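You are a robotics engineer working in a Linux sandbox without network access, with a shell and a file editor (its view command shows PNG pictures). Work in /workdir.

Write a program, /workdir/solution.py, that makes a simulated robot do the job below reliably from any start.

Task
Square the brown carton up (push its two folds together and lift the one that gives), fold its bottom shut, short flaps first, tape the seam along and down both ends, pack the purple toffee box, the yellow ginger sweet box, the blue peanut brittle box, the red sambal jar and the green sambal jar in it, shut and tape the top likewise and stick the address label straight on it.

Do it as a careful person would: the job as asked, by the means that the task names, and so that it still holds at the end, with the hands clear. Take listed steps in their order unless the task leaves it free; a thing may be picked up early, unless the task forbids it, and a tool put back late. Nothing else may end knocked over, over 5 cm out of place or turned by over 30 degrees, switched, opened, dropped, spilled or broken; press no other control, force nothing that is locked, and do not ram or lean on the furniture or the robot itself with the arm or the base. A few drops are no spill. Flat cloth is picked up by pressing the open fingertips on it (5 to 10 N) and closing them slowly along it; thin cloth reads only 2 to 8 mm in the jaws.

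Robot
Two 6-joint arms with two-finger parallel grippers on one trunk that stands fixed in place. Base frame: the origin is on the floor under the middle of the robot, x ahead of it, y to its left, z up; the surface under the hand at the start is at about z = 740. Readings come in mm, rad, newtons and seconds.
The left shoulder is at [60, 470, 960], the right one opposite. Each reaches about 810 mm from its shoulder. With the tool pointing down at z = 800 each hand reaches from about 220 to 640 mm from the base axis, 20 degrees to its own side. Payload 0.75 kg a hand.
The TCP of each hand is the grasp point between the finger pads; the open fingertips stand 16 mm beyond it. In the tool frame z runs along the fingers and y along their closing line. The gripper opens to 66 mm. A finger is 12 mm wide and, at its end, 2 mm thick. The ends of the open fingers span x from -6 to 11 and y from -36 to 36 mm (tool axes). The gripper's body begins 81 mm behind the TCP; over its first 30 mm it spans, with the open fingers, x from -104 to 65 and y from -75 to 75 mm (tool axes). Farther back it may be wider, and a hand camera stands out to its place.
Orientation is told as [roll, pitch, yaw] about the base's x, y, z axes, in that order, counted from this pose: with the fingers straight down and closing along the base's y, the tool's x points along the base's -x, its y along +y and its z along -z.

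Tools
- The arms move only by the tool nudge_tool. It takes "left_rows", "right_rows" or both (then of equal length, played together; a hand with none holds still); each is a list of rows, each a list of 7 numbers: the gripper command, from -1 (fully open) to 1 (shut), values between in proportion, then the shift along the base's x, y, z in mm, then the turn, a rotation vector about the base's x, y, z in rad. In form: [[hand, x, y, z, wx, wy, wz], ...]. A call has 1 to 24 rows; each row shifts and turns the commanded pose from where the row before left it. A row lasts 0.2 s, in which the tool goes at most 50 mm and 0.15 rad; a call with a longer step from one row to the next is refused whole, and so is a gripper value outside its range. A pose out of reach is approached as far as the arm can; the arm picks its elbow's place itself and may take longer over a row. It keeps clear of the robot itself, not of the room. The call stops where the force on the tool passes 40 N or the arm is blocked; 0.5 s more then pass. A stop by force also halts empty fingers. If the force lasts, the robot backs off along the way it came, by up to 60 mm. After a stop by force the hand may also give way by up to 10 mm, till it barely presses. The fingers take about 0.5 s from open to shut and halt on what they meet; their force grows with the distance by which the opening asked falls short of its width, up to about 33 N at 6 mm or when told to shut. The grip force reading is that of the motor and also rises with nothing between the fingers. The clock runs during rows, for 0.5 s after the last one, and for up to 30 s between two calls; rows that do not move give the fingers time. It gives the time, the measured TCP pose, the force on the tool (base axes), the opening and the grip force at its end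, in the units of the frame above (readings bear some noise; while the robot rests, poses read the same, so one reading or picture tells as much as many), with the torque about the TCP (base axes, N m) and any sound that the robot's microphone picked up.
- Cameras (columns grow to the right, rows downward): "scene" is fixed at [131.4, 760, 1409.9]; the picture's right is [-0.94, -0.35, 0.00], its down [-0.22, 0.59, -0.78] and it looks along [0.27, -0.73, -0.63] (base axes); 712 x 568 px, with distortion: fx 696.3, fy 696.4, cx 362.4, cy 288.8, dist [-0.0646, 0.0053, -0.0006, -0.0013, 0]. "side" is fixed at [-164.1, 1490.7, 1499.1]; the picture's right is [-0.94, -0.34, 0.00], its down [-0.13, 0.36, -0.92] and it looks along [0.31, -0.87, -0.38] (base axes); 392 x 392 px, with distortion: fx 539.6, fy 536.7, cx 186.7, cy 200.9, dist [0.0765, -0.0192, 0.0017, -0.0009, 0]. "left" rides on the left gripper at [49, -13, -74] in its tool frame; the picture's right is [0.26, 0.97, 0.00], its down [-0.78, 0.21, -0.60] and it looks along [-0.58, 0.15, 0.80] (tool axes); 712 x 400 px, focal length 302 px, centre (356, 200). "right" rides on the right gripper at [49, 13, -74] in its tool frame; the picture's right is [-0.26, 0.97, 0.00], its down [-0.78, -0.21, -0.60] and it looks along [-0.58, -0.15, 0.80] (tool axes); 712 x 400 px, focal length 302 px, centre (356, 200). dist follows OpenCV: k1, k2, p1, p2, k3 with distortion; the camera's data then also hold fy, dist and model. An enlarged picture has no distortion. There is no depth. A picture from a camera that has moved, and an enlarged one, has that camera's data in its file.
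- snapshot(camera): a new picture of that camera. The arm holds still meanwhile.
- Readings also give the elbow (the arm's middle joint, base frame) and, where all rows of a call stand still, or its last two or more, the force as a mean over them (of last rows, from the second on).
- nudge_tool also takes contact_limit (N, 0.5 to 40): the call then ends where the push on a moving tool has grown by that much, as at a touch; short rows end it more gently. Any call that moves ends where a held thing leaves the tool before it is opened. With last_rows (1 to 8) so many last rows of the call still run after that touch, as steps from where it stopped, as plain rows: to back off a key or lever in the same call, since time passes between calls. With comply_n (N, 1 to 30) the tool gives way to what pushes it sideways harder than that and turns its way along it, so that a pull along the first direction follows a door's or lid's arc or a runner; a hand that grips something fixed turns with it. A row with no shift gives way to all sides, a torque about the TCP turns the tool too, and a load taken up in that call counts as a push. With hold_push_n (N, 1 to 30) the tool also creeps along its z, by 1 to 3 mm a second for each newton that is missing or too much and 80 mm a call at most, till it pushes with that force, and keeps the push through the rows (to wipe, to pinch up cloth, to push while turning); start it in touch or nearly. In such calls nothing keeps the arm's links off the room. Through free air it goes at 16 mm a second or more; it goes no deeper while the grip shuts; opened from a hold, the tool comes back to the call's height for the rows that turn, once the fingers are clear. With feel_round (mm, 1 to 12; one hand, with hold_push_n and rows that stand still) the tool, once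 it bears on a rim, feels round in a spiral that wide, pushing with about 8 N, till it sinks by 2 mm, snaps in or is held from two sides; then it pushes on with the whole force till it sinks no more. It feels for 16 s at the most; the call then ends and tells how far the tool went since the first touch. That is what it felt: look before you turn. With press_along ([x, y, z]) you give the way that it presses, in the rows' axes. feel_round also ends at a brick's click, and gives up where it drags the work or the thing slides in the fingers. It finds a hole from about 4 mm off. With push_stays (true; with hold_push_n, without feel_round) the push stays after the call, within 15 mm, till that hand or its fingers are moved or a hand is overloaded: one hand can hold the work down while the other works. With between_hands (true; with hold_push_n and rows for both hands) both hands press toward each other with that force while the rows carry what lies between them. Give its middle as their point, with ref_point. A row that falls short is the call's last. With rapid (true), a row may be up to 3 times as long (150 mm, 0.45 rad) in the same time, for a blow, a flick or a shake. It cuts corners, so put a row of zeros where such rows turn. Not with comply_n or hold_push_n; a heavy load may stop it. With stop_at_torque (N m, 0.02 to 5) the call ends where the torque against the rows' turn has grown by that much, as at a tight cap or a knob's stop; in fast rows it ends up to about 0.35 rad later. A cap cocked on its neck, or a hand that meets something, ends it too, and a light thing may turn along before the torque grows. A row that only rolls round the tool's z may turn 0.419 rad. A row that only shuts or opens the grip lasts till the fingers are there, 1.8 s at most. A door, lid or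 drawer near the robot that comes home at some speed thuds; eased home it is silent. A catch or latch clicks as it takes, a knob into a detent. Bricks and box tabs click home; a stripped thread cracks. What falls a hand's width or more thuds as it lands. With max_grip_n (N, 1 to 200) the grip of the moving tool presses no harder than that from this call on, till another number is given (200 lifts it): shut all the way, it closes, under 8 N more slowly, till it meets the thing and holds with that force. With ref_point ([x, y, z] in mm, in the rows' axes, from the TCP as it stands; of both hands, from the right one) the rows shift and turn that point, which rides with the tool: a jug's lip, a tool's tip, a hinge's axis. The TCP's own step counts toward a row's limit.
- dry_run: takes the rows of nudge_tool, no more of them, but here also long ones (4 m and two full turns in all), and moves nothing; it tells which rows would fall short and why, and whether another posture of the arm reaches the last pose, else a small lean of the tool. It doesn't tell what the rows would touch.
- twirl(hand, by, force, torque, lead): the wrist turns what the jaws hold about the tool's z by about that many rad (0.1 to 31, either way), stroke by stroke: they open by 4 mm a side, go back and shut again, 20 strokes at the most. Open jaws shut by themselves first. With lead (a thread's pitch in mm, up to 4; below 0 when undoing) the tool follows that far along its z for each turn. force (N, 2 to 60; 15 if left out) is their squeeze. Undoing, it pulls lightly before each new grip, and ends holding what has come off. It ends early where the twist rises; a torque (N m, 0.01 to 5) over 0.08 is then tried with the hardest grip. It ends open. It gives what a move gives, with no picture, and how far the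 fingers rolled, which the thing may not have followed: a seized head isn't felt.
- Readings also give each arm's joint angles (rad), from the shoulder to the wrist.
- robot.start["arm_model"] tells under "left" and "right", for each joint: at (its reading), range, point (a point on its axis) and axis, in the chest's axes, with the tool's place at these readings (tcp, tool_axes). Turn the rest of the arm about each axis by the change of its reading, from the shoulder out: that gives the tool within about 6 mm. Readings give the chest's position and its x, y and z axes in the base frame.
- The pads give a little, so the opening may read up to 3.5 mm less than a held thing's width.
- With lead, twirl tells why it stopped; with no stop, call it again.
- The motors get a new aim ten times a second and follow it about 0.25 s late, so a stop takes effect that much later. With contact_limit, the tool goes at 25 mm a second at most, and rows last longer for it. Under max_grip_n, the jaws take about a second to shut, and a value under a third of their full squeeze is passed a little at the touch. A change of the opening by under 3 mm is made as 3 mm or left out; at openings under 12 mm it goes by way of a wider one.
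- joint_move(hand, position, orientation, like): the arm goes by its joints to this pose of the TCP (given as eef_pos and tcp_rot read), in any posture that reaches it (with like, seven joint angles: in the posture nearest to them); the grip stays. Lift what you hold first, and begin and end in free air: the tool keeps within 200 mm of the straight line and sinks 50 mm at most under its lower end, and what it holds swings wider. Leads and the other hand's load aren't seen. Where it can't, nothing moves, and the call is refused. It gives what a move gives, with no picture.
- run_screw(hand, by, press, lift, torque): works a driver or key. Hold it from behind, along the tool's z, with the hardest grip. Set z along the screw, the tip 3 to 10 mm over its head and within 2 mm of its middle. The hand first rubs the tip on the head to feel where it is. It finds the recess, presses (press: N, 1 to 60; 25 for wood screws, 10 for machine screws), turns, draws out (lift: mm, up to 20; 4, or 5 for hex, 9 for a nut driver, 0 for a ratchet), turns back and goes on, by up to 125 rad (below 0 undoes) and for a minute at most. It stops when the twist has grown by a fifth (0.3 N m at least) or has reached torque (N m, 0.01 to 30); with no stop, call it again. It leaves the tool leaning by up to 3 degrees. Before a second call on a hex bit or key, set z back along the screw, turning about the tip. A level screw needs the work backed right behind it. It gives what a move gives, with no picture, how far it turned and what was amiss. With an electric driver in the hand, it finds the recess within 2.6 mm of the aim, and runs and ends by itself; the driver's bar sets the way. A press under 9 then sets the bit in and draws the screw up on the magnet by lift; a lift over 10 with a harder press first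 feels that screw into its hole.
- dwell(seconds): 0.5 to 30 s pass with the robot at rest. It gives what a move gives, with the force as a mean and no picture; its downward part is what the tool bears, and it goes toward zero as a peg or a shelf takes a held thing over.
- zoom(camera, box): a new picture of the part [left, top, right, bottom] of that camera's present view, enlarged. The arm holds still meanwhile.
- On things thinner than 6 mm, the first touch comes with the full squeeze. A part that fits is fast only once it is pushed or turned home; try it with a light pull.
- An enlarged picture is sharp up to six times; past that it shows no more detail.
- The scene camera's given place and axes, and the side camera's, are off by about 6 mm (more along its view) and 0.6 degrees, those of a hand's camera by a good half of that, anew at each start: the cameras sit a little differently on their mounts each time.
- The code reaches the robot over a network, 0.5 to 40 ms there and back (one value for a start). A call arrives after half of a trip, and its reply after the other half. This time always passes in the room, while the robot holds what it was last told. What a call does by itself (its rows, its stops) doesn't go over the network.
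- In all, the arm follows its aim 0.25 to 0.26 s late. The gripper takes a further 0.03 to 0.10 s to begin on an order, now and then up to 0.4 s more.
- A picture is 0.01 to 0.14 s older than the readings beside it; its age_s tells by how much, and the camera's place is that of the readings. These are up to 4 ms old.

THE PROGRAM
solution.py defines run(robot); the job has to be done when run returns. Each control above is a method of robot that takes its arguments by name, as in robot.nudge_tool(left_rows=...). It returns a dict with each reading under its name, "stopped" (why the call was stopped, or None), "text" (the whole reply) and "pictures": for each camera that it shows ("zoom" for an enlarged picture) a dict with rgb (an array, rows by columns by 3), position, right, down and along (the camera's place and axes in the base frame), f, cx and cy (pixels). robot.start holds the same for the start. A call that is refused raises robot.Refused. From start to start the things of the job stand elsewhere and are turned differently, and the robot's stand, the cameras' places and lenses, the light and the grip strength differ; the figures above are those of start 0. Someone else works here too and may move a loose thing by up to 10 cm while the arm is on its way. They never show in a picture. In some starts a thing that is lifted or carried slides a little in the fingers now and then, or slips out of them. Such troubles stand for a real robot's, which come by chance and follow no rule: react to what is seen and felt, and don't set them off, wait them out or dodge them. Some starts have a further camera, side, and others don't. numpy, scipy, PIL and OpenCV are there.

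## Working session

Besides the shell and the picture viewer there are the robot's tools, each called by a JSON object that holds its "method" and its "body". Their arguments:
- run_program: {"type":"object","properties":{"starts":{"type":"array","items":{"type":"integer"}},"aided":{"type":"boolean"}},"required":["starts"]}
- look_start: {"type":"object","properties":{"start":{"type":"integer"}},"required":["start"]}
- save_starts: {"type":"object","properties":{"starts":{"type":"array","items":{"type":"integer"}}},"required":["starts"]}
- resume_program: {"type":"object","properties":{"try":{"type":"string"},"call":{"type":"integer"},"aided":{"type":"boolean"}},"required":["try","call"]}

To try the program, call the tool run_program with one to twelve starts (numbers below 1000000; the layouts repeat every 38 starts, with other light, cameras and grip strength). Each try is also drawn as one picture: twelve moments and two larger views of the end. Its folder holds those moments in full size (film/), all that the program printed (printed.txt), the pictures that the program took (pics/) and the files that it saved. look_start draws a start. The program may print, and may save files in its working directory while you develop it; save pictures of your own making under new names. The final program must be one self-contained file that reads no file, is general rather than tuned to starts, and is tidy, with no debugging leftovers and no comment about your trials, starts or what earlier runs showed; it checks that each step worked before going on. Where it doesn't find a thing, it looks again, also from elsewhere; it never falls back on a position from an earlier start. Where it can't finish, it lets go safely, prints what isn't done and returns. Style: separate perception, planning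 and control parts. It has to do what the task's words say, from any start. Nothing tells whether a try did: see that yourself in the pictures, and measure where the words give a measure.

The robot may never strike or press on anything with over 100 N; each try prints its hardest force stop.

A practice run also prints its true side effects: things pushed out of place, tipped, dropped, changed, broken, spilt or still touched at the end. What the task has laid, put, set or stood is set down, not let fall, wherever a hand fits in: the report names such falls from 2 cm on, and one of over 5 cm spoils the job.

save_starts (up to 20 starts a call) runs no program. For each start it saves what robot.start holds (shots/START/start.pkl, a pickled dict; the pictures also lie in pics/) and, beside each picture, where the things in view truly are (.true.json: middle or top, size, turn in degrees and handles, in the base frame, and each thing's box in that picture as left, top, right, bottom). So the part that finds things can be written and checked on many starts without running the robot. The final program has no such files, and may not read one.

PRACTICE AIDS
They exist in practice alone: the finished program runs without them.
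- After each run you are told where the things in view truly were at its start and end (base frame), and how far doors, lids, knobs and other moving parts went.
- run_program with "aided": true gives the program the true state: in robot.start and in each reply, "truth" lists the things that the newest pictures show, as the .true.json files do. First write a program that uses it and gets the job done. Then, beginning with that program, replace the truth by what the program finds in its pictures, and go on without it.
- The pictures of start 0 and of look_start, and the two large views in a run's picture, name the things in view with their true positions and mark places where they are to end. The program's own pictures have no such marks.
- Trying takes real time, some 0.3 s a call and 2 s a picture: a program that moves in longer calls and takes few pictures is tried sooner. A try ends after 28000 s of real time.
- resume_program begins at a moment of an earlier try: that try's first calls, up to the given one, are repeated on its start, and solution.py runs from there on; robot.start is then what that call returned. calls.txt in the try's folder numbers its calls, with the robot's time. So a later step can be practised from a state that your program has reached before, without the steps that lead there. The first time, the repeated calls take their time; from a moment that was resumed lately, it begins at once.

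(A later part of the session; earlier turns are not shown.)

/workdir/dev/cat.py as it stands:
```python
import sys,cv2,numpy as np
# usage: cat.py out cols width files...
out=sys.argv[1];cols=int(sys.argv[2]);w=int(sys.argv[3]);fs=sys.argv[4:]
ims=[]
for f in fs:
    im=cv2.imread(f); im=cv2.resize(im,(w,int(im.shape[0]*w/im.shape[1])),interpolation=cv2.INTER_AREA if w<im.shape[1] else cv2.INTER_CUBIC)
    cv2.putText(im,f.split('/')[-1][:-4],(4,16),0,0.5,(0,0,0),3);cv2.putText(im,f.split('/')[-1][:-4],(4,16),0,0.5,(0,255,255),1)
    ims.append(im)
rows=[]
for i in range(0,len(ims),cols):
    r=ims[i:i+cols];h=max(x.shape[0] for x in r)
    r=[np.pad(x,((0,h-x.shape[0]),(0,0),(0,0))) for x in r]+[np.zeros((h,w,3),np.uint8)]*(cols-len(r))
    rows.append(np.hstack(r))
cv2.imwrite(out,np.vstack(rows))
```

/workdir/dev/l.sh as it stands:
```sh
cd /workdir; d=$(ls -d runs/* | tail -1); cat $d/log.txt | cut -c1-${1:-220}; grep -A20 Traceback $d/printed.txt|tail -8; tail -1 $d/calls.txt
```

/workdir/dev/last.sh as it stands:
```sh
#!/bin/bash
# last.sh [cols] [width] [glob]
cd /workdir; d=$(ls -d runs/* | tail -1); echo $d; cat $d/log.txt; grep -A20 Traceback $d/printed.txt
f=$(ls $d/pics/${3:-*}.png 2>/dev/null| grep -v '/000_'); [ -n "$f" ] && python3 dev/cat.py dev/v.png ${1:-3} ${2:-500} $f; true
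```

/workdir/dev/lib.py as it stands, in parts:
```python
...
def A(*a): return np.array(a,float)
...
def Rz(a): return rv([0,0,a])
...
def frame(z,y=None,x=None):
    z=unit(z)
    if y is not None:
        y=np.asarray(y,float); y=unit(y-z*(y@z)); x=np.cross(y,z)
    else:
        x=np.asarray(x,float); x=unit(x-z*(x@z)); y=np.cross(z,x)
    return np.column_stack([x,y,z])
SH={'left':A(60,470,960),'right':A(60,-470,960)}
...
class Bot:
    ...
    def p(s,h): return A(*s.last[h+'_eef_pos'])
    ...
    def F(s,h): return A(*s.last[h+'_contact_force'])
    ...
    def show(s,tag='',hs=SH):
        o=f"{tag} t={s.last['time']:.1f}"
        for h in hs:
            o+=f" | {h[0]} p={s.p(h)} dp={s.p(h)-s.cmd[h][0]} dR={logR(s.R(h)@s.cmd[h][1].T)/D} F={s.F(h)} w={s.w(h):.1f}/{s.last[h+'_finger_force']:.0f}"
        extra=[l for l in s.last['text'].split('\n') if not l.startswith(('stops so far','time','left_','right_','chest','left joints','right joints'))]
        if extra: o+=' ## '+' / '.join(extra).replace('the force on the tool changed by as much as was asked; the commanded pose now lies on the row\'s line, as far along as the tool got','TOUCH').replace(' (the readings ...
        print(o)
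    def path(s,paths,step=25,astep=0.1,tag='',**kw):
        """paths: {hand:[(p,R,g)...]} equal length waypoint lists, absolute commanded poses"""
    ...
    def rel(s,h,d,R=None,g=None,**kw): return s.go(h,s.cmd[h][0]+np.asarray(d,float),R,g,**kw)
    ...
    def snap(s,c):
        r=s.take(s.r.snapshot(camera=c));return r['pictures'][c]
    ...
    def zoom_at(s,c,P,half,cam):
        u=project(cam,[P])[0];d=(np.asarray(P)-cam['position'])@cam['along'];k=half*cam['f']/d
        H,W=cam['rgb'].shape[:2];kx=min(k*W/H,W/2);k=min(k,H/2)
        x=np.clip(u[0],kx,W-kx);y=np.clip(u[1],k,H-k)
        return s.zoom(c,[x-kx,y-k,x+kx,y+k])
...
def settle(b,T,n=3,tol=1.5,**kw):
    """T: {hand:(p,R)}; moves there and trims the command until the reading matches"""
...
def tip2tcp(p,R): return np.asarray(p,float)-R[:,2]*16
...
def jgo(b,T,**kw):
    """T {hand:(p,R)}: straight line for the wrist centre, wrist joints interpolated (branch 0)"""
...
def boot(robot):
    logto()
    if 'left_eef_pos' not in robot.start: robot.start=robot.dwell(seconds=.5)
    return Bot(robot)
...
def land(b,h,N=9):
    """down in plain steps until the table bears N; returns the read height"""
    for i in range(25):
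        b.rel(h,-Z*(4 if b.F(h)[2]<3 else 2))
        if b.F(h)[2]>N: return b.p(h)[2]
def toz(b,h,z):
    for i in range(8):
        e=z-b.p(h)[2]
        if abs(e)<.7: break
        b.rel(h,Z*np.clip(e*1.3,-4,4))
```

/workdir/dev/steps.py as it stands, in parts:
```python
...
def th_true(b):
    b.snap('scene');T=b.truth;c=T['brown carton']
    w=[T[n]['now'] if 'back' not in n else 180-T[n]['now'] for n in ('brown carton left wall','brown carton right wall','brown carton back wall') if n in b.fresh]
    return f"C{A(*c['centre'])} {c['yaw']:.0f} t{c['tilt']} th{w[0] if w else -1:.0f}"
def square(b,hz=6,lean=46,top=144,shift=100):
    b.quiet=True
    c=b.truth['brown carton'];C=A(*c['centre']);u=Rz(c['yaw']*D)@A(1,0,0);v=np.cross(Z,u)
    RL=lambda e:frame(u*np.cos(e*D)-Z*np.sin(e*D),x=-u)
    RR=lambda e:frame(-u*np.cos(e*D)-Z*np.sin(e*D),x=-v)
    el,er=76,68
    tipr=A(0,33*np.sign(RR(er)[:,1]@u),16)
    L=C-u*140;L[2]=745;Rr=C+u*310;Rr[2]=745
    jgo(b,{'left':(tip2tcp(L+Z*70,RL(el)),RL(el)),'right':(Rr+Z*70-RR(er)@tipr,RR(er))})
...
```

{"method": "run_program", "body": {"starts": [29], "aided": true}}

```text
start 29: the program ran to its end; ended at 95 s after 142 calls; force stops 5, the hardest at 47 N; side effects: none; picture: runs/024_start29/film.png
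truly, at the start (base frame, mm): brown carton middle [415.0, 35.0, 742.0], turned -90.0 degrees; purple toffee box middle [317.0, 421.0, 756.0], turned -9.0 degrees; brown carton inside top [370.0, 35.0, 828.0], turned -90.0 degrees; yellow ginger sweet box middle [586.0, 281.0, 755.0], turned -110.0 degrees; blue peanut brittle box middle [594.0, 120.0, 757.0], turned -84.0 degrees; red sambal jar middle [281.0, 260.0, 770.0], turned -49.0 degrees; green sambal jar middle [366.0, 315.0, 770.0], turned 166.0 degrees; address label middle [635.0, -300.0, 815.0], turned -90.0 degrees; brown carton back bottom flap middle [321.0, -135.0, 752.0], turned to 0.0 degrees (shut 90.0, open 0.0); brown carton back wall middle [415.0, -135.0, 752.0], turned to 178.0 degrees (shut 90.0, open 0.0); brown carton front bottom flap middle [321.0, 35.0, 742.0], turned to 0.0 degrees (shut 90.0, open 0.0); brown carton left bottom flap middle [325.0, 70.0, 749.0], turned to 0.0 degrees (shut 90.0, open 0.0); brown carton left wall middle [415.0, 70.0, 749.0], turned to 2.0 degrees (shut 90.0, open 0.0); brown carton back top flap middle [509.0, -135.0, 752.0], turned to 0.0 degrees (shut 90.0, open 0.0); brown carton front top flap middle [509.0, 35.0, 742.0], turned to 0.0 degrees (shut 90.0, open 0.0); brown carton left top flap middle [505.0, 70.0, 749.0], turned to 0.0 degrees (shut 90.0, open 0.0)
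truly, at the end (base frame, mm): brown carton middle [470.0, -24.0, 765.0], turned -76.0 degrees; purple toffee box middle [317.0, 421.0, 756.0], turned -9.0 degrees; brown carton inside top [420.0, -21.0, 849.0], turned -76.0 degrees; yellow ginger sweet box middle [586.0, 281.0, 755.0], turned -110.0 degrees; blue peanut brittle box middle [614.0, 119.0, 757.0], turned -79.0 degrees; red sambal jar middle [281.0, 260.0, 770.0], turned -49.0 degrees; green sambal jar middle [366.0, 315.0, 770.0], turned 166.0 degrees; address label middle [635.0, -300.0, 815.0], turned -90.0 degrees; brown carton back wall middle [510.0, -184.0, 805.0], turned to 178.0 degrees (shut 90.0, open 0.0); brown carton back top flap middle [601.0, -161.0, 808.0], turned to -0.8 degrees (shut 90.0, open 0.0); brown carton back bottom flap middle [419.0, -208.0, 802.0], turned to 0.3 degrees (shut 90.0, open 0.0); brown carton front top flap middle [560.0, -1.0, 767.0], turned to -0.1 degrees (shut 90.0, open 0.0); brown carton front bottom flap middle [379.0, -47.0, 763.0], turned to 1.3 degrees (shut 90.0, open 0.0); brown carton left wall middle [461.0, 11.0, 765.0], turned to 2.0 degrees (shut 90.0, open 0.0); brown carton left top flap middle [548.0, 33.0, 768.0], turned to 0.1 degrees (shut 90.0, open 0.0); brown carton left bottom flap middle [374.0, -12.0, 763.0], turned to -1.2 degrees (shut 90.0, open 0.0)
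truly, parts that move: brown carton back bottom flap turns from 90 (shut) to 0 (open) degrees: 0 at the start, 0 to 0.3 on the way, 0.3 at the end; brown carton back wall turns from 90 (shut) to 0 (open) degrees: 178 at the start, 177.9 to 178 on the way, 178 at the end; brown carton front bottom flap turns from 90 (shut) to 0 (open) degrees: 0 at the start, 0 to 1.5 on the way, 1.3 at the end; brown carton left bottom flap turns from 90 (shut) to 0 (open) degrees: 0 at the start, -1.2 to 0 on the way, -1.2 at the end; brown carton left wall turns from 90 (shut) to 0 (open) degrees: 2 at the start, 2 to 2.1 on the way, 2 at the end; brown carton back top flap turns from 90 (shut) to 0 (open) degrees: 0 at the start, -0.8 to 0 on the way, -0.8 at the end; brown carton front top flap turns from 90 (shut) to 0 (open) degrees: 0 at the start, -0.1 to 0.1 on the way, -0.1 at the end; brown carton left top flap turns from 90 (shut) to 0 (open) degrees: 0 at the start, 0 to 0.1 on the way, 0.1 at the end
```

```bash
/workdir/dev/l.sh
```

```text
4 r170 F14,-2 L[-0.   0.6 -0.1] 9 C[420.  44. 744.] -89 t1 th2
10 r172 F13,-2 L[ 0.4  3.6 -0.1] 10 C[421.  47. 749.] -89 t3 th2
18 r177 F12,-1 L[1.4 6.1 0.4] 7 C[422.  49. 757.] -90 t7 th2
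28 r186 F16,1 L[11.7 -4.   0.6] 16 C[429.  38. 767.] -91 t12 th2
34 r193 F6,0 L[ 15.3 -19.5   1.4] 1 C[434.  24. 773.] -90 t14 th2
40 r202 F12,3 L[ 17.2 -21.6   1.7] 13 C[439.  24. 779.] -89 t17 th2
45 r212 F1,-0 L[ 20.4 -27.6   2.1] 4 C[444.  19. 785.] -88 t20 th2
49 r219 F10,2 L[ 22.2 -30.3   2.1] 12 C[448.  19. 790.] -87 t22 th2
52 r227 F-0,1 L[ 23.7 -33.4   2.3] 5 C[452.  17. 793.] -86 t24 th2
55 r237 F10,3 L[ 24.7 -34.6   2.2] 12 C[456.  18. 797.] -84 t26 th2
57 r245 F-1,0 L[ 28.5 -40.5   2.6] 5 C[463.  12. 800.] -83 t27 th2
61 r256 F10,4 L[ 28.9 -41.5   2.5] 8 C[466.  14. 804.] -81 t30 th2
63 r264 F-1,0 L[ 30.5 -44.3   2.7] 7 C[473.  13. 806.] -79 t30 th2
78 r249 F4,-2 L[ 18.7 -70.1   5.6] 0 C[473. -17. 765.] -77 t10 th2
89 r236 F3,-1 L[ 11.9  66.4 170.9] -1 C[470. -24. 765.] -76 t10 th2
91 r231 F1,2 L[ 11.5  66.9 171.1] 0 C[470. -24. 765.] -76 t10 th2
93 r227 F1,1 L[ 11.4  67.  171.2] -1 C[470. -24. 765.] -76 t10 th2
94 r222 F1,1 L[ 11.3  67.2 171.2] -1 C[470. -24. 765.] -76 t10 th2
95 r219 F0,1 L[ 11.2  67.3 171.3] -1 C[470. -24. 765.] -76 t10 th2
97 r217 F1,0 L[ 11.3  67.2 171.5] -1 C[470. -24. 765.] -76 t10 th2
98 r214 F0,1 L[ 11.2  67.3 171.5] -0 C[470. -24. 765.] -76 t10 th2
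100 r210 F1,1 L[ 11.2  67.4 171.6] -1 C[470. -24. 765.] -76 t10 th2
101 r208 F-0,1 L[ 11.2  67.5 171.7] -0 C[470. -24. 765.] -76 t10 th2
102 r205 F0,0 L[ 11.1  67.6 171.8] -0 C[470. -24. 765.] -76 t10 th2
104 r203 F1,1 L[ 11.1  67.7 171.9] -1 C[470. -24. 765.] -76 t10 th2
106 r198 F1,0 L[ 11.1  68.1 171.7] -1 C[470. -24. 765.] -76 t10 th2
107 r196 F0,1 L[ 11.1  68.1 171.8] -1 C[470. -24. 765.] -76 t10 th2
108 r194 F0,0 L[ 11.1  68.1 171.9] -0 C[470. -24. 765.] -76 t10 th2
109 r191 F1,1 L[ 11.1  68.2 172. ] -1 C[470. -24. 765.] -76 t10 th2
111 r188 F-0,1 L[ 11.1  68.2 172.1] -0 C[470. -24. 765.] -76 t10 th2
89 C[470. -24. 765.] -76 t10 th2
C[470. -24. 765.] -76 t10 th2
142 95.1 s snapshot
```

```bash
cd /workdir; cat > solution.py <<'E'
import sys;sys.path.insert(0,'/workdir/dev')
from lib import *
def run(robot):
    b=boot(robot);b.quiet=True
    for el in (52,60):
      for n,(er,hz,sq) in enumerate(((66,2,22),(66,4,22),(66,6,22),(66,8,22),(66,6,14),(66,10,22))):
        b.snap('scene')
        c=b.truth['brown carton'];C=A(*c['centre']);u=Rz(c['yaw']*D)@A(1,0,0);v=np.cross(Z,u)
        RL=frame(u*np.cos(el*D)-Z*np.sin(el*D),x=-v);RR=frame(-u*np.cos(er*D)-Z*np.sin(er*D),x=-v)
        low=RR[:,1]*np.sign(RR[:,1]@u)*33
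        L=C-u*135;L[2]=745;Rr=C+u*305;Rr[2]=745
        if n==0:
            b.g['left']=1;jgo(b,{'left':(tip2tcp(L+Z*60,RL),RL)});settle(b,{'left':(tip2tcp(L+Z*15,RL),RL)},n=1)
            zl=land(b,'left');toz(b,'left',zl+1);b.rel('left',u*18);zl=land(b,'left',8)
        jgo(b,{'right':(tip2tcp(Rr+Z*50,RR)-low,RR)});settle(b,{'right':(tip2tcp(Rr+Z*15,RR)-low,RR)},n=2)
        zr=land(b,'right');toz(b,'right',zr+hz);p0=b.p('right')
        for i in range(30):
            f=b.F('right')@u
            if f>sq-1.5 or (p0-b.p('right'))@u>50: break
            b.rel('right',-u*(4 if f<4 else 6)+Z*np.clip(zr+hz-b.p('right')[2]+(b.F('right')[2]*.3 if f>4 else 0),-2,2))
        o=f"{el} h{hz} sq{sq} C{C}:"
        for k in range(6):
            if k: b.rel('right',Z*6-u*np.clip(sq-b.F('right')@u,-4,4))
            b.snap('scene');T=b.truth;th=T['brown carton left wall']['now']
            o+=f" [z{b.p('right')[2]-zr:.0f} F{b.F('right')@u:.0f} t{T['brown carton']['tilt']} {th:.1f}]"
            if th>4.5: break
        print(o)
        b.rel('right',-Z*6*k,step=6)
        b.path({'right':[(b.p('right')+u*15,None),(b.p('right')+u*25+Z*30,None)]},step=6)
      b.rel('left',-u*25+Z*40)
E
```

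```text
(no output)
```

{"method": "run_program", "body": {"starts": [25], "aided": true}}

```text
start 25: the program ran to its end; ended at 405 s after 550 calls; force stops 2, the hardest at 50 N; side effects: none; picture: runs/025_start25/film.png
truly, at the start (base frame, mm): brown carton middle [365.0, 135.0, 742.0], turned -90.0 degrees; purple toffee box middle [394.0, 378.0, 756.0], turned -52.0 degrees; brown carton inside top [320.0, 135.0, 828.0], turned -90.0 degrees; yellow ginger sweet box middle [579.0, 189.0, 755.0], turned -85.0 degrees; blue peanut brittle box middle [558.0, 445.0, 757.0], turned 104.0 degrees; red sambal jar middle [390.0, 479.0, 770.0], turned 171.0 degrees; green sambal jar middle [253.0, 486.0, 770.0], turned -95.0 degrees; address label middle [585.0, -200.0, 815.0], turned -90.0 degrees; brown carton back bottom flap middle [271.0, -35.0, 752.0], turned to 0.0 degrees (shut 90.0, open 0.0); brown carton back wall middle [365.0, -35.0, 752.0], turned to 178.0 degrees (shut 90.0, open 0.0); brown carton front bottom flap middle [271.0, 135.0, 742.0], turned to 0.0 degrees (shut 90.0, open 0.0); brown carton left bottom flap middle [275.0, 170.0, 749.0], turned to 0.0 degrees (shut 90.0, open 0.0); brown carton left wall middle [365.0, 170.0, 749.0], turned to 2.0 degrees (shut 90.0, open 0.0); brown carton back top flap middle [459.0, -35.0, 752.0], turned to 0.0 degrees (shut 90.0, open 0.0); brown carton front top flap middle [459.0, 135.0, 742.0], turned to 0.0 degrees (shut 90.0, open 0.0); brown carton left top flap middle [455.0, 170.0, 749.0], turned to 0.0 degrees (shut 90.0, open 0.0)
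truly, at the end (base frame, mm): brown carton middle [427.0, 138.0, 742.0], turned -76.0 degrees; purple toffee box middle [400.0, 377.0, 756.0], turned -52.0 degrees; brown carton inside top [384.0, 127.0, 828.0], turned -76.0 degrees; yellow ginger sweet box middle [583.0, 191.0, 755.0], turned -80.0 degrees; blue peanut brittle box middle [558.0, 445.0, 757.0], turned 104.0 degrees; red sambal jar middle [390.0, 479.0, 770.0], turned 171.0 degrees; green sambal jar middle [253.0, 486.0, 770.0], turned -95.0 degrees; address label middle [585.0, -200.0, 815.0], turned -90.0 degrees; brown carton back wall middle [468.0, -27.0, 752.0], turned to 178.0 degrees (shut 90.0, open 0.0); brown carton left wall middle [418.0, 172.0, 749.0], turned to 2.0 degrees (shut 90.0, open 0.0); brown carton back top flap middle [559.0, -4.0, 752.0], turned to 0.0 degrees (shut 90.0, open 0.0); brown carton back bottom flap middle [377.0, -50.0, 752.0], turned to 0.0 degrees (shut 90.0, open 0.0); brown carton left bottom flap middle [331.0, 150.0, 749.0], turned to 0.0 degrees (shut 90.0, open 0.0); brown carton left top flap middle [505.0, 194.0, 749.0], turned to 0.0 degrees (shut 90.0, open 0.0); brown carton front bottom flap middle [336.0, 115.0, 742.0], turned to 0.0 degrees (shut 90.0, open 0.0); label feeder middle [611.0, -200.0, 777.0], turned -90.0 degrees
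truly, parts that move: brown carton back bottom flap turns from 90 (shut) to 0 (open) degrees: 0 at the start, 0 to 0 on the way, 0 at the end; brown carton back wall turns from 90 (shut) to 0 (open) degrees: 178 at the start, 174.5 to 178 on the way, 178 at the end; brown carton front bottom flap turns from 90 (shut) to 0 (open) degrees: 0 at the start, 0 to 0 on the way, 0 at the end; brown carton left bottom flap turns from 90 (shut) to 0 (open) degrees: 0 at the start, 0 to 0 on the way, 0 at the end; brown carton left wall turns from 90 (shut) to 0 (open) degrees: 2 at the start, 2 to 5.5 on the way, 2 at the end; brown carton back top flap turns from 90 (shut) to 0 (open) degrees: 0 at the start, 0 to 0 on the way, 0 at the end; brown carton front top flap turns from 90 (shut) to 0 (open) degrees: 0 at the start, 0 to 0 on the way, 0 at the end; brown carton left top flap turns from 90 (shut) to 0 (open) degrees: 0 at the start, 0 to 0 on the way, 0 at the end
```

```bash
/workdir/dev/l.sh
```

```text
52 h2 sq22 C[365. 135. 742.]: [z-1 F24 t0 2.1] [z-0 F20 t0 2.1] [z1 F19 t0 2.1] [z2 F19 t1 2.1] [z7 F21 t0 5.5]
52 h4 sq22 C[374. 140. 742.]: [z3 F22 t0 2.0] [z4 F20 t1 2.0] [z5 F18 t1 2.0] [z7 F21 t1 2.0] [z12 F21 t2 2.0] [z18 F20 t3 2.0]
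52 h6 sq22 C[380. 140. 742.]: [z4 F21 t0 2.1] [z6 F20 t0 2.7] [z8 F20 t0 3.4] [z10 F20 t0 4.1] [z12 F19 t0 4.9]
52 h8 sq22 C[386. 141. 742.]: [z13 F13 t0 2.0] [z13 F7 t0 2.0] [z13 F2 t0 2.0] [z17 F2 t0 2.0] [z22 F2 t0 2.0] [z25 F2 t0 2.0]
52 h6 sq14 C[391. 131. 742.]: [z5 F14 t0 2.0] [z6 F11 t0 2.0] [z7 F12 t0 2.1] [z10 F12 t1 2.1] [z13 F12 t1 2.1] [z19 F12 t2 2.1]
52 h10 sq22 C[395. 142. 742.]: [z13 F8 t0 2.0] [z13 F3 t0 2.0] [z17 F3 t0 2.0] [z20 F2 t0 2.0] [z22 F2 t0 2.0] [z25 F2 t0 2.0]
60 h2 sq22 C[398. 131. 742.]: [z1 F22 t0 2.0] [z2 F19 t0 2.0] [z5 F20 t1 2.0] [z6 F19 t1 2.0] [z9 F20 t1 2.0] [z15 F21 t2 2.0]
60 h4 sq22 C[411. 137. 742.]: [z3 F21 t0 2.0] [z5 F0 t0 2.0] [z5 F0 t0 2.0] [z9 F2 t0 2.0] [z12 F3 t1 2.0] [z14 F3 t1 2.0]
60 h6 sq22 C[424. 143. 742.]: [z6 F3 t0 2.0] [z9 F2 t0 2.0] [z15 F0 t0 2.0] [z18 F2 t0 2.0] [z23 F1 t0 2.0] [z28 F1 t0 2.0]
60 h8 sq22 C[424. 143. 742.]: [z12 F9 t0 2.0] [z12 F7 t0 2.0] [z12 F3 t0 2.0] [z16 F2 t0 2.0] [z20 F1 t0 2.0] [z26 F2 t0 2.0]
60 h6 sq14 C[427. 138. 742.]: [z6 F2 t0 2.0] [z10 F2 t0 2.0] [z14 F2 t0 2.0] [z20 F2 t0 2.0] [z24 F2 t0 2.0] [z30 F1 t0 2.0]
60 h10 sq22 C[427. 138. 742.]: [z10 F1 t0 2.0] [z11 F2 t0 2.0] [z16 F1 t0 2.0] [z23 F0 t0 2.0] [z28 F2 t0 2.0] [z33 F0 t0 2.0]
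550 405.3 s nudge_tool
```

```bash
cd /workdir; python3 - <<'E'
s=open('dev/steps.py').read()
a=s.index("def square")
s=s[:a]+'''import time
def square(b,top=144,shift=100,el=50,P0=25):
    b.quiet=True;h='right';T0=time.time()
    c=b.truth['brown carton'];C=A(*c['centre']);u=Rz(c['yaw']*D)@A(1,0,0);v=np.cross(Z,u)
    RL=frame(u*np.cos(el*D)-Z*np.sin(el*D),x=-v)
    RR=lambda e:frame(-u*np.cos(e*D)-Z*np.sin(e*D),x=-v)
    L=C-u*135;L[2]=745;Rr=C+u*312;Rr[2]=745;er=78
    b.g['left']=b.g['right']=1
    jgo(b,{'left':(tip2tcp(L+Z*70,RL),RL),'right':(tip2tcp(Rr+Z*70,RR(er)),RR(er))})
    settle(b,{'left':(tip2tcp(L+Z*14,RL),RL),'right':(tip2tcp(Rr+Z*14,RR(er)),RR(er))},n=1)
    zl=land(b,'left');toz(b,'left',zl+1);b.rel('left',u*18);zl=land(b,'left',9)
    zr=land(b,h);toz(b,h,zr+3)
    for i in range(20):
        f=b.F(h)@u
        if f>P0-2: break
        b.rel(h,-u*(5 if f<4 else 10)+Z*np.clip(zr+3-b.p(h)[2]+(b.F(h)[2]*.3 if f>4 else 0),-2,2))
    off=A(0,0,16)
    tip=lambda:b.p(h)+b.R(h)@off
    ltip=lambda:b.p('left')+b.R('left')[:,2]*16
    arc=lambda t:170*(u*np.cos(t*D)+Z*np.sin(t*D))
    H0=tip()-arc(2);L0=ltip();H=H0;sh=0;e0=er;left=True
    def ang(): d=tip()-H;return np.arctan2(d@Z,d@u)/D
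    def step(dt,P,dirn,e=None,s2=None):
        nonlocal e0,sh,H
        t=ang();e=e0 if e is None else e;s2=sh if s2 is None else s2
        d=arc(t+dt)-arc(t)-v*((tip()-H)@v)*.4
        if P: d-=dirn*np.clip((P-b.F(h)@dirn)*(1.2-.8*abs(dirn[2])),-10,6)
        else: d+=.5*(H+arc(t)-tip())
        W={}
        if left:
            dl=u*(s2-sh);err=L0+u*sh-ltip();d=d+dl
            W['left']=[(b.cmd['left'][0]+dl+.3*(err-Z*err[2])+Z*np.clip((b.F('left')[2]-5)*.3,-2,2),None)];sh=s2
        p,R=b.cmd[h];Q=RR(e)@RR(e0).T;W[h]=[(p+R@off+d-Q@R@off,Q@R)];e0=e
        b.path(W,step=15,astep=.06)
        if left: H=H0+(ltip()-L0)*A(1,1,0)
    def log(): print(f"{ang():.0f} r{np.linalg.norm(tip()-H):.0f} F{b.F(h)@u:.0f},{b.F(h)[2]:.0f} L{ltip()-L0} {b.F('left')[2]:.0f}",th_true(b))
    for i in range(30):
        t=ang()
        if t>80: break
        step(3 if t<10 else min(9,83-t),P0 if t<8 else 11 if t<45 else 0,arc(t)/170,s2=np.interp(t,(14,60),(0,shift)))
        if i%3==2: log()
    log()
    for i in range(6): step(-11,0,None)
    b.rel(h,u*35);log()
    b.rel(h,Z*30+u*20);er=e0=58;off=A(0,33*np.sign(RR(er)[:,1]@u),16);H0=H0+Z*8-u*4;H=H+Z*8-u*4
    b.g[h]=-1;P=H+arc(12)+u*25;P[2]=H0[2]+12
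    settle(b,{h:(P-RR(er)@off,RR(er))},n=1)
    for i in range(15):
        f=b.F(h)@u
        if f>10: break
        b.rel(h,-u*8)
    log()
    for i in range(40):
        t=ang()
        if t>top: break
        if left and t>83:
            b.rel('left',-u*25+Z*20);b.rel('left',-u*130+Z*150);left=False
        step(min(8,top+1.5-t,86-t if left else 9),12 if t<70 else 15 if t<100 else 9,arc(min(t,90))/170,e=np.interp(t,(60,130),(58,75)))
        if i%2: log()
    for i in range(8):
        step(-9,5,Z)
        if ang()<95: break
    log()
    b.rel(h,Z*70+u*15);print(th_true(b),time.time()-T0)
'''
open('dev/steps.py','w').write(s)
E
cat > solution.py <<'E'
import sys;sys.path.insert(0,'/workdir/dev')
from steps import *
def run(robot):
    b=boot(robot);square(b)
E
```

```text
(no output)
```

{"method": "run_program", "body": {"starts": [29], "aided": true}}

```text
start 29: the program ran to its end; ended at 102 s after 129 calls; force stops 8, the hardest at 50 N; side effects: none; picture: runs/026_start29/film.png
truly, at the start (base frame, mm): brown carton middle [415.0, 35.0, 742.0], turned -90.0 degrees; purple toffee box middle [317.0, 421.0, 756.0], turned -9.0 degrees; brown carton inside top [370.0, 35.0, 828.0], turned -90.0 degrees; yellow ginger sweet box middle [586.0, 281.0, 755.0], turned -110.0 degrees; blue peanut brittle box middle [594.0, 120.0, 757.0], turned -84.0 degrees; red sambal jar middle [281.0, 260.0, 770.0], turned -49.0 degrees; green sambal jar middle [366.0, 315.0, 770.0], turned 166.0 degrees; address label middle [635.0, -300.0, 815.0], turned -90.0 degrees; brown carton back bottom flap middle [321.0, -135.0, 752.0], turned to 0.0 degrees (shut 90.0, open 0.0); brown carton back wall middle [415.0, -135.0, 752.0], turned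 to 178.0 degrees (shut 90.0, open 0.0); brown carton front bottom flap middle [321.0, 35.0, 742.0], turned to 0.0 degrees (shut 90.0, open 0.0); brown carton left bottom flap middle [325.0, 70.0, 749.0], turned to 0.0 degrees (shut 90.0, open 0.0); brown carton left wall middle [415.0, 70.0, 749.0], turned to 2.0 degrees (shut 90.0, open 0.0); brown carton back top flap middle [509.0, -135.0, 752.0], turned to 0.0 degrees (shut 90.0, open 0.0); brown carton front top flap middle [509.0, 35.0, 742.0], turned to 0.0 degrees (shut 90.0, open 0.0); brown carton left top flap middle [505.0, 70.0, 749.0], turned to 0.0 degrees (shut 90.0, open 0.0)
truly, at the end (base frame, mm): brown carton middle [419.0, 81.0, 742.0], turned -90.0 degrees; purple toffee box middle [317.0, 421.0, 756.0], turned -9.0 degrees; brown carton inside top [374.0, 82.0, 828.0], turned -90.0 degrees; yellow ginger sweet box middle [586.0, 281.0, 755.0], turned -110.0 degrees; blue peanut brittle box middle [611.0, 119.0, 757.0], turned -87.0 degrees; red sambal jar middle [281.0, 260.0, 770.0], turned -49.0 degrees; green sambal jar middle [366.0, 315.0, 770.0], turned 166.0 degrees; address label middle [635.0, -300.0, 815.0], turned -90.0 degrees; brown carton left wall middle [419.0, 124.0, 780.0], turned to 23.6 degrees (shut 90.0, open 0.0); brown carton left bottom flap middle [329.0, 125.0, 780.0], turned to 0.0 degrees (shut 90.0, open 0.0); brown carton back wall middle [418.0, -74.0, 814.0], turned to 156.4 degrees (shut 90.0, open 0.0); brown carton back top flap middle [512.0, -75.0, 814.0], turned to 0.1 degrees (shut 90.0, open 0.0); brown carton left top flap middle [509.0, 124.0, 780.0], turned to -0.7 degrees (shut 90.0, open 0.0); brown carton right wall middle [418.0, -117.0,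 776.0], turned to 23.6 degrees (shut 90.0, open 0.0); brown carton right top flap middle [508.0, -118.0, 775.0], turned to -1.1 degrees (shut 90.0, open 0.0); brown carton back bottom flap middle [325.0, -74.0, 814.0], turned to 0.1 degrees (shut 90.0, open 0.0)
truly, parts that move: brown carton back bottom flap turns from 90 (shut) to 0 (open) degrees: 0 at the start, 0 to 0.1 on the way, 0.1 at the end; brown carton back wall turns from 90 (shut) to 0 (open) degrees: 178 at the start, 95.7 to 178 on the way, 156.4 at the end; brown carton front bottom flap turns from 90 (shut) to 0 (open) degrees: 0 at the start, 0 to 0.1 on the way, 0 at the end; brown carton left bottom flap turns from 90 (shut) to 0 (open) degrees: 0 at the start, 0 to 0 on the way, 0 at the end; brown carton left wall turns from 90 (shut) to 0 (open) degrees: 2 at the start, 2 to 84.3 on the way, 23.6 at the end; brown carton back top flap turns from 90 (shut) to 0 (open) degrees: 0 at the start, 0 to 0.1 on the way, 0.1 at the end; brown carton front top flap turns from 90 (shut) to 0 (open) degrees: 0 at the start, 0 to 2 on the way, 0.8 at the end; brown carton left top flap turns from 90 (shut) to 0 (open) degrees: 0 at the start, -0.8 to 0 on the way, -0.7 at the end
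```

```bash
/workdir/dev/l.sh
```

```text
6 r171 F23,-2 L[ 1.5  4.1 -0.2] 10 C[423.  44. 748.] -87 t1 th2
24 r179 F18,2 L[ 3.   6.4 -0.1] 9 C[424.  47. 763.] -87 t9 th2
38 r194 F6,2 L[12.3  1.  -0.1] 15 C[432.  44. 777.] -88 t15 th2
47 r210 F8,2 L[18.5 -4.9 -0.2] 13 C[442.  41. 786.] -86 t21 th2
48 r214 F-1,-0 L[22.  -5.9 -0. ] -1 C[450.  41. 788.] -84 t21 th2
49 r217 F11,3 L[24.6 -6.  -0.5] 21 C[453.  40. 788.] -84 t22 th2
58 r188 F-0,0 L[ 29.3 -12.   -0.3] -1 C[453.  23. 749.] -87 t3 th55
81 r177 F10,4 L[ 25.1 -56.1  -0.8] 10 C[457. -21. 743.] -83 t0 th84
81 r177 F10,4 L[ 25.1 -56.1  -0.8] 10 C[457. -21. 743.] -83 t0 th84
30 r194 F-1,-1 L[  -7.  -106.7   -0.1] 1 C[422. -71. 742.] -85 t0 th28
20 r132 F11,6 L[   0.1 -100.4   -0.5] 1 C[428. -64. 742.] -86 t0 th29
39 r133 F7,4 L[  1.6 -99.2  -0.6] 2 C[429. -64. 742.] -86 t0 th45
54 r138 F14,4 L[  1.9 -99.1  -0.7] 6 C[432. -64. 746.] -85 t2 th54
70 r152 F18,10 L[  2.  -99.   -0.7] 5 C[436. -63. 754.] -83 t5 th65
84 r172 F26,15 L[  3.7 -96.3  -0.4] 9 C[438. -60. 764.] -82 t10 th75
120 r146 F2,-0 L[ -8.8  40.8 169. ] -0 C[419.  81. 742.] -90 t0 th26
141 r141 F3,-0 L[ -9.  41. 169.] -2 C[419.  81. 742.] -90 t0 th26
86 r131 F-3,-0 L[ -9.3  41.6 169.2] -1 C[419.  81. 742.] -90 t0 th24
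C[419.  81. 742.] -90 t0 th24 161.9620418548584
129 101.5 s snapshot
```

```bash
cd /workdir; grep -n snapshot runs/026_start29/calls.txt | head -3; cat > solution.py <<'E'
import sys;sys.path.insert(0,'/workdir/dev')
from steps import *
def run(robot):
    b=boot(robot);b.show()
    for h in SH:
        c=b.snap(h);b.zoom_at(h,b.p(h)+b.R(h)[:,2]*14,22,c)
    c=b.snap('scene')
    for h in SH: b.zoom_at('scene',b.p(h)+b.R(h)[:,2]*14,40,c)
E
```

```text
48:48 37.5 s snapshot
52:52 39.9 s snapshot
56:56 42.8 s snapshot
```

{"method": "resume_program", "body": {"try": "026_start29", "call": 47, "aided": true}}

```text
start 29: the program ran to its end; ended at 38 s after 7 calls; force stops 0; side effects: paket is still touched; paket back is still touched; picture: runs/027_start29/film.png
truly, at the start (base frame, mm): brown carton middle [415.0, 35.0, 742.0], turned -90.0 degrees; purple toffee box middle [317.0, 421.0, 756.0], turned -9.0 degrees; brown carton inside top [370.0, 35.0, 828.0], turned -90.0 degrees; yellow ginger sweet box middle [586.0, 281.0, 755.0], turned -110.0 degrees; blue peanut brittle box middle [594.0, 120.0, 757.0], turned -84.0 degrees; red sambal jar middle [281.0, 260.0, 770.0], turned -49.0 degrees; green sambal jar middle [366.0, 315.0, 770.0], turned 166.0 degrees; address label middle [635.0, -300.0, 815.0], turned -90.0 degrees; brown carton back bottom flap middle [321.0, -135.0, 752.0], turned to 0.0 degrees (shut 90.0, open 0.0); brown carton back wall middle [415.0, -135.0, 752.0], turned to 178.0 degrees (shut 90.0, open 0.0); brown carton front bottom flap middle [321.0, 35.0, 742.0], turned to 0.0 degrees (shut 90.0, open 0.0); brown carton left bottom flap middle [325.0, 70.0, 749.0], turned to 0.0 degrees (shut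 90.0, open 0.0); brown carton left wall middle [415.0, 70.0, 749.0], turned to 2.0 degrees (shut 90.0, open 0.0); brown carton back top flap middle [509.0, -135.0, 752.0], turned to 0.0 degrees (shut 90.0, open 0.0); brown carton front top flap middle [509.0, 35.0, 742.0], turned to 0.0 degrees (shut 90.0, open 0.0); brown carton left top flap middle [505.0, 70.0, 749.0], turned to 0.0 degrees (shut 90.0, open 0.0)
truly, at the end (base frame, mm): brown carton middle [423.0, 44.0, 748.0], turned -87.0 degrees; purple toffee box middle [317.0, 421.0, 756.0], turned -9.0 degrees; brown carton inside top [379.0, 44.0, 835.0], turned -87.0 degrees; yellow ginger sweet box middle [586.0, 281.0, 755.0], turned -110.0 degrees; blue peanut brittle box middle [594.0, 120.0, 757.0], turned -84.0 degrees; red sambal jar middle [281.0, 260.0, 770.0], turned -49.0 degrees; green sambal jar middle [366.0, 315.0, 770.0], turned 166.0 degrees; address label middle [635.0, -300.0, 815.0], turned -90.0 degrees; brown carton left wall middle [422.0, 79.0, 754.0], turned to 2.0 degrees (shut 90.0, open 0.0); brown carton back wall middle [431.0, -125.0, 761.0], turned to 178.0 degrees (shut 90.0, open 0.0); brown carton left bottom flap middle [332.0, 75.0, 754.0], turned to 0.0 degrees (shut 90.0, open 0.0); brown carton left top flap middle [512.0, 84.0, 753.0], turned to 0.0 degrees (shut 90.0, open 0.0); brown carton back bottom flap middle [338.0, -130.0, 762.0], turned to 0.0 degrees (shut 90.0, open 0.0); brown carton front bottom flap middle [330.0, 40.0, 748.0], turned to -0.0 degrees (shut 90.0, open 0.0); brown carton front top flap middle [517.0, 49.0, 747.0], turned to 0.3 degrees (shut 90.0, open 0.0); brown carton back top flap middle [525.0, -121.0, 760.0], turned to 0.0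 degrees (shut 90.0, open 0.0)
truly, parts that move: brown carton back bottom flap turns from 90 (shut) to 0 (open) degrees: 0 at the start, 0 to 0 on the way, 0 at the end; brown carton back wall turns from 90 (shut) to 0 (open) degrees: 178 at the start, 178 to 178 on the way, 178 at the end; brown carton front bottom flap turns from 90 (shut) to 0 (open) degrees: 0 at the start, 0 to 0 on the way, -0 at the end; brown carton left bottom flap turns from 90 (shut) to 0 (open) degrees: 0 at the start, 0 to 0 on the way, 0 at the end; brown carton left wall turns from 90 (shut) to 0 (open) degrees: 2 at the start, 2 to 2 on the way, 2 at the end; brown carton back top flap turns from 90 (shut) to 0 (open) degrees: 0 at the start, 0 to 0 on the way, 0 at the end; brown carton front top flap turns from 90 (shut) to 0 (open) degrees: 0 at the start, 0 to 0.3 on the way, 0.3 at the end; brown carton left top flap turns from 90 (shut) to 0 (open) degrees: 0 at the start, 0 to 0 on the way, 0 at the end
```

```bash
cd /workdir; dev/last.sh 2 620 '*' | cut -c1-250
```

```text
runs/027_start29
 t=37.4 | l p=[415.2 170.6 753.6] dp=[0. 0. 0.] dR=[0. 0. 0.] F=[-5.  11.6 10. ] w=0.0/23 | r p=[ 432.6 -250.8  771.1] dp=[0. 0. 0.] dR=[0. 0. 0.] F=[  0.8 -22.8  -1.8] w=0.0/23
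```

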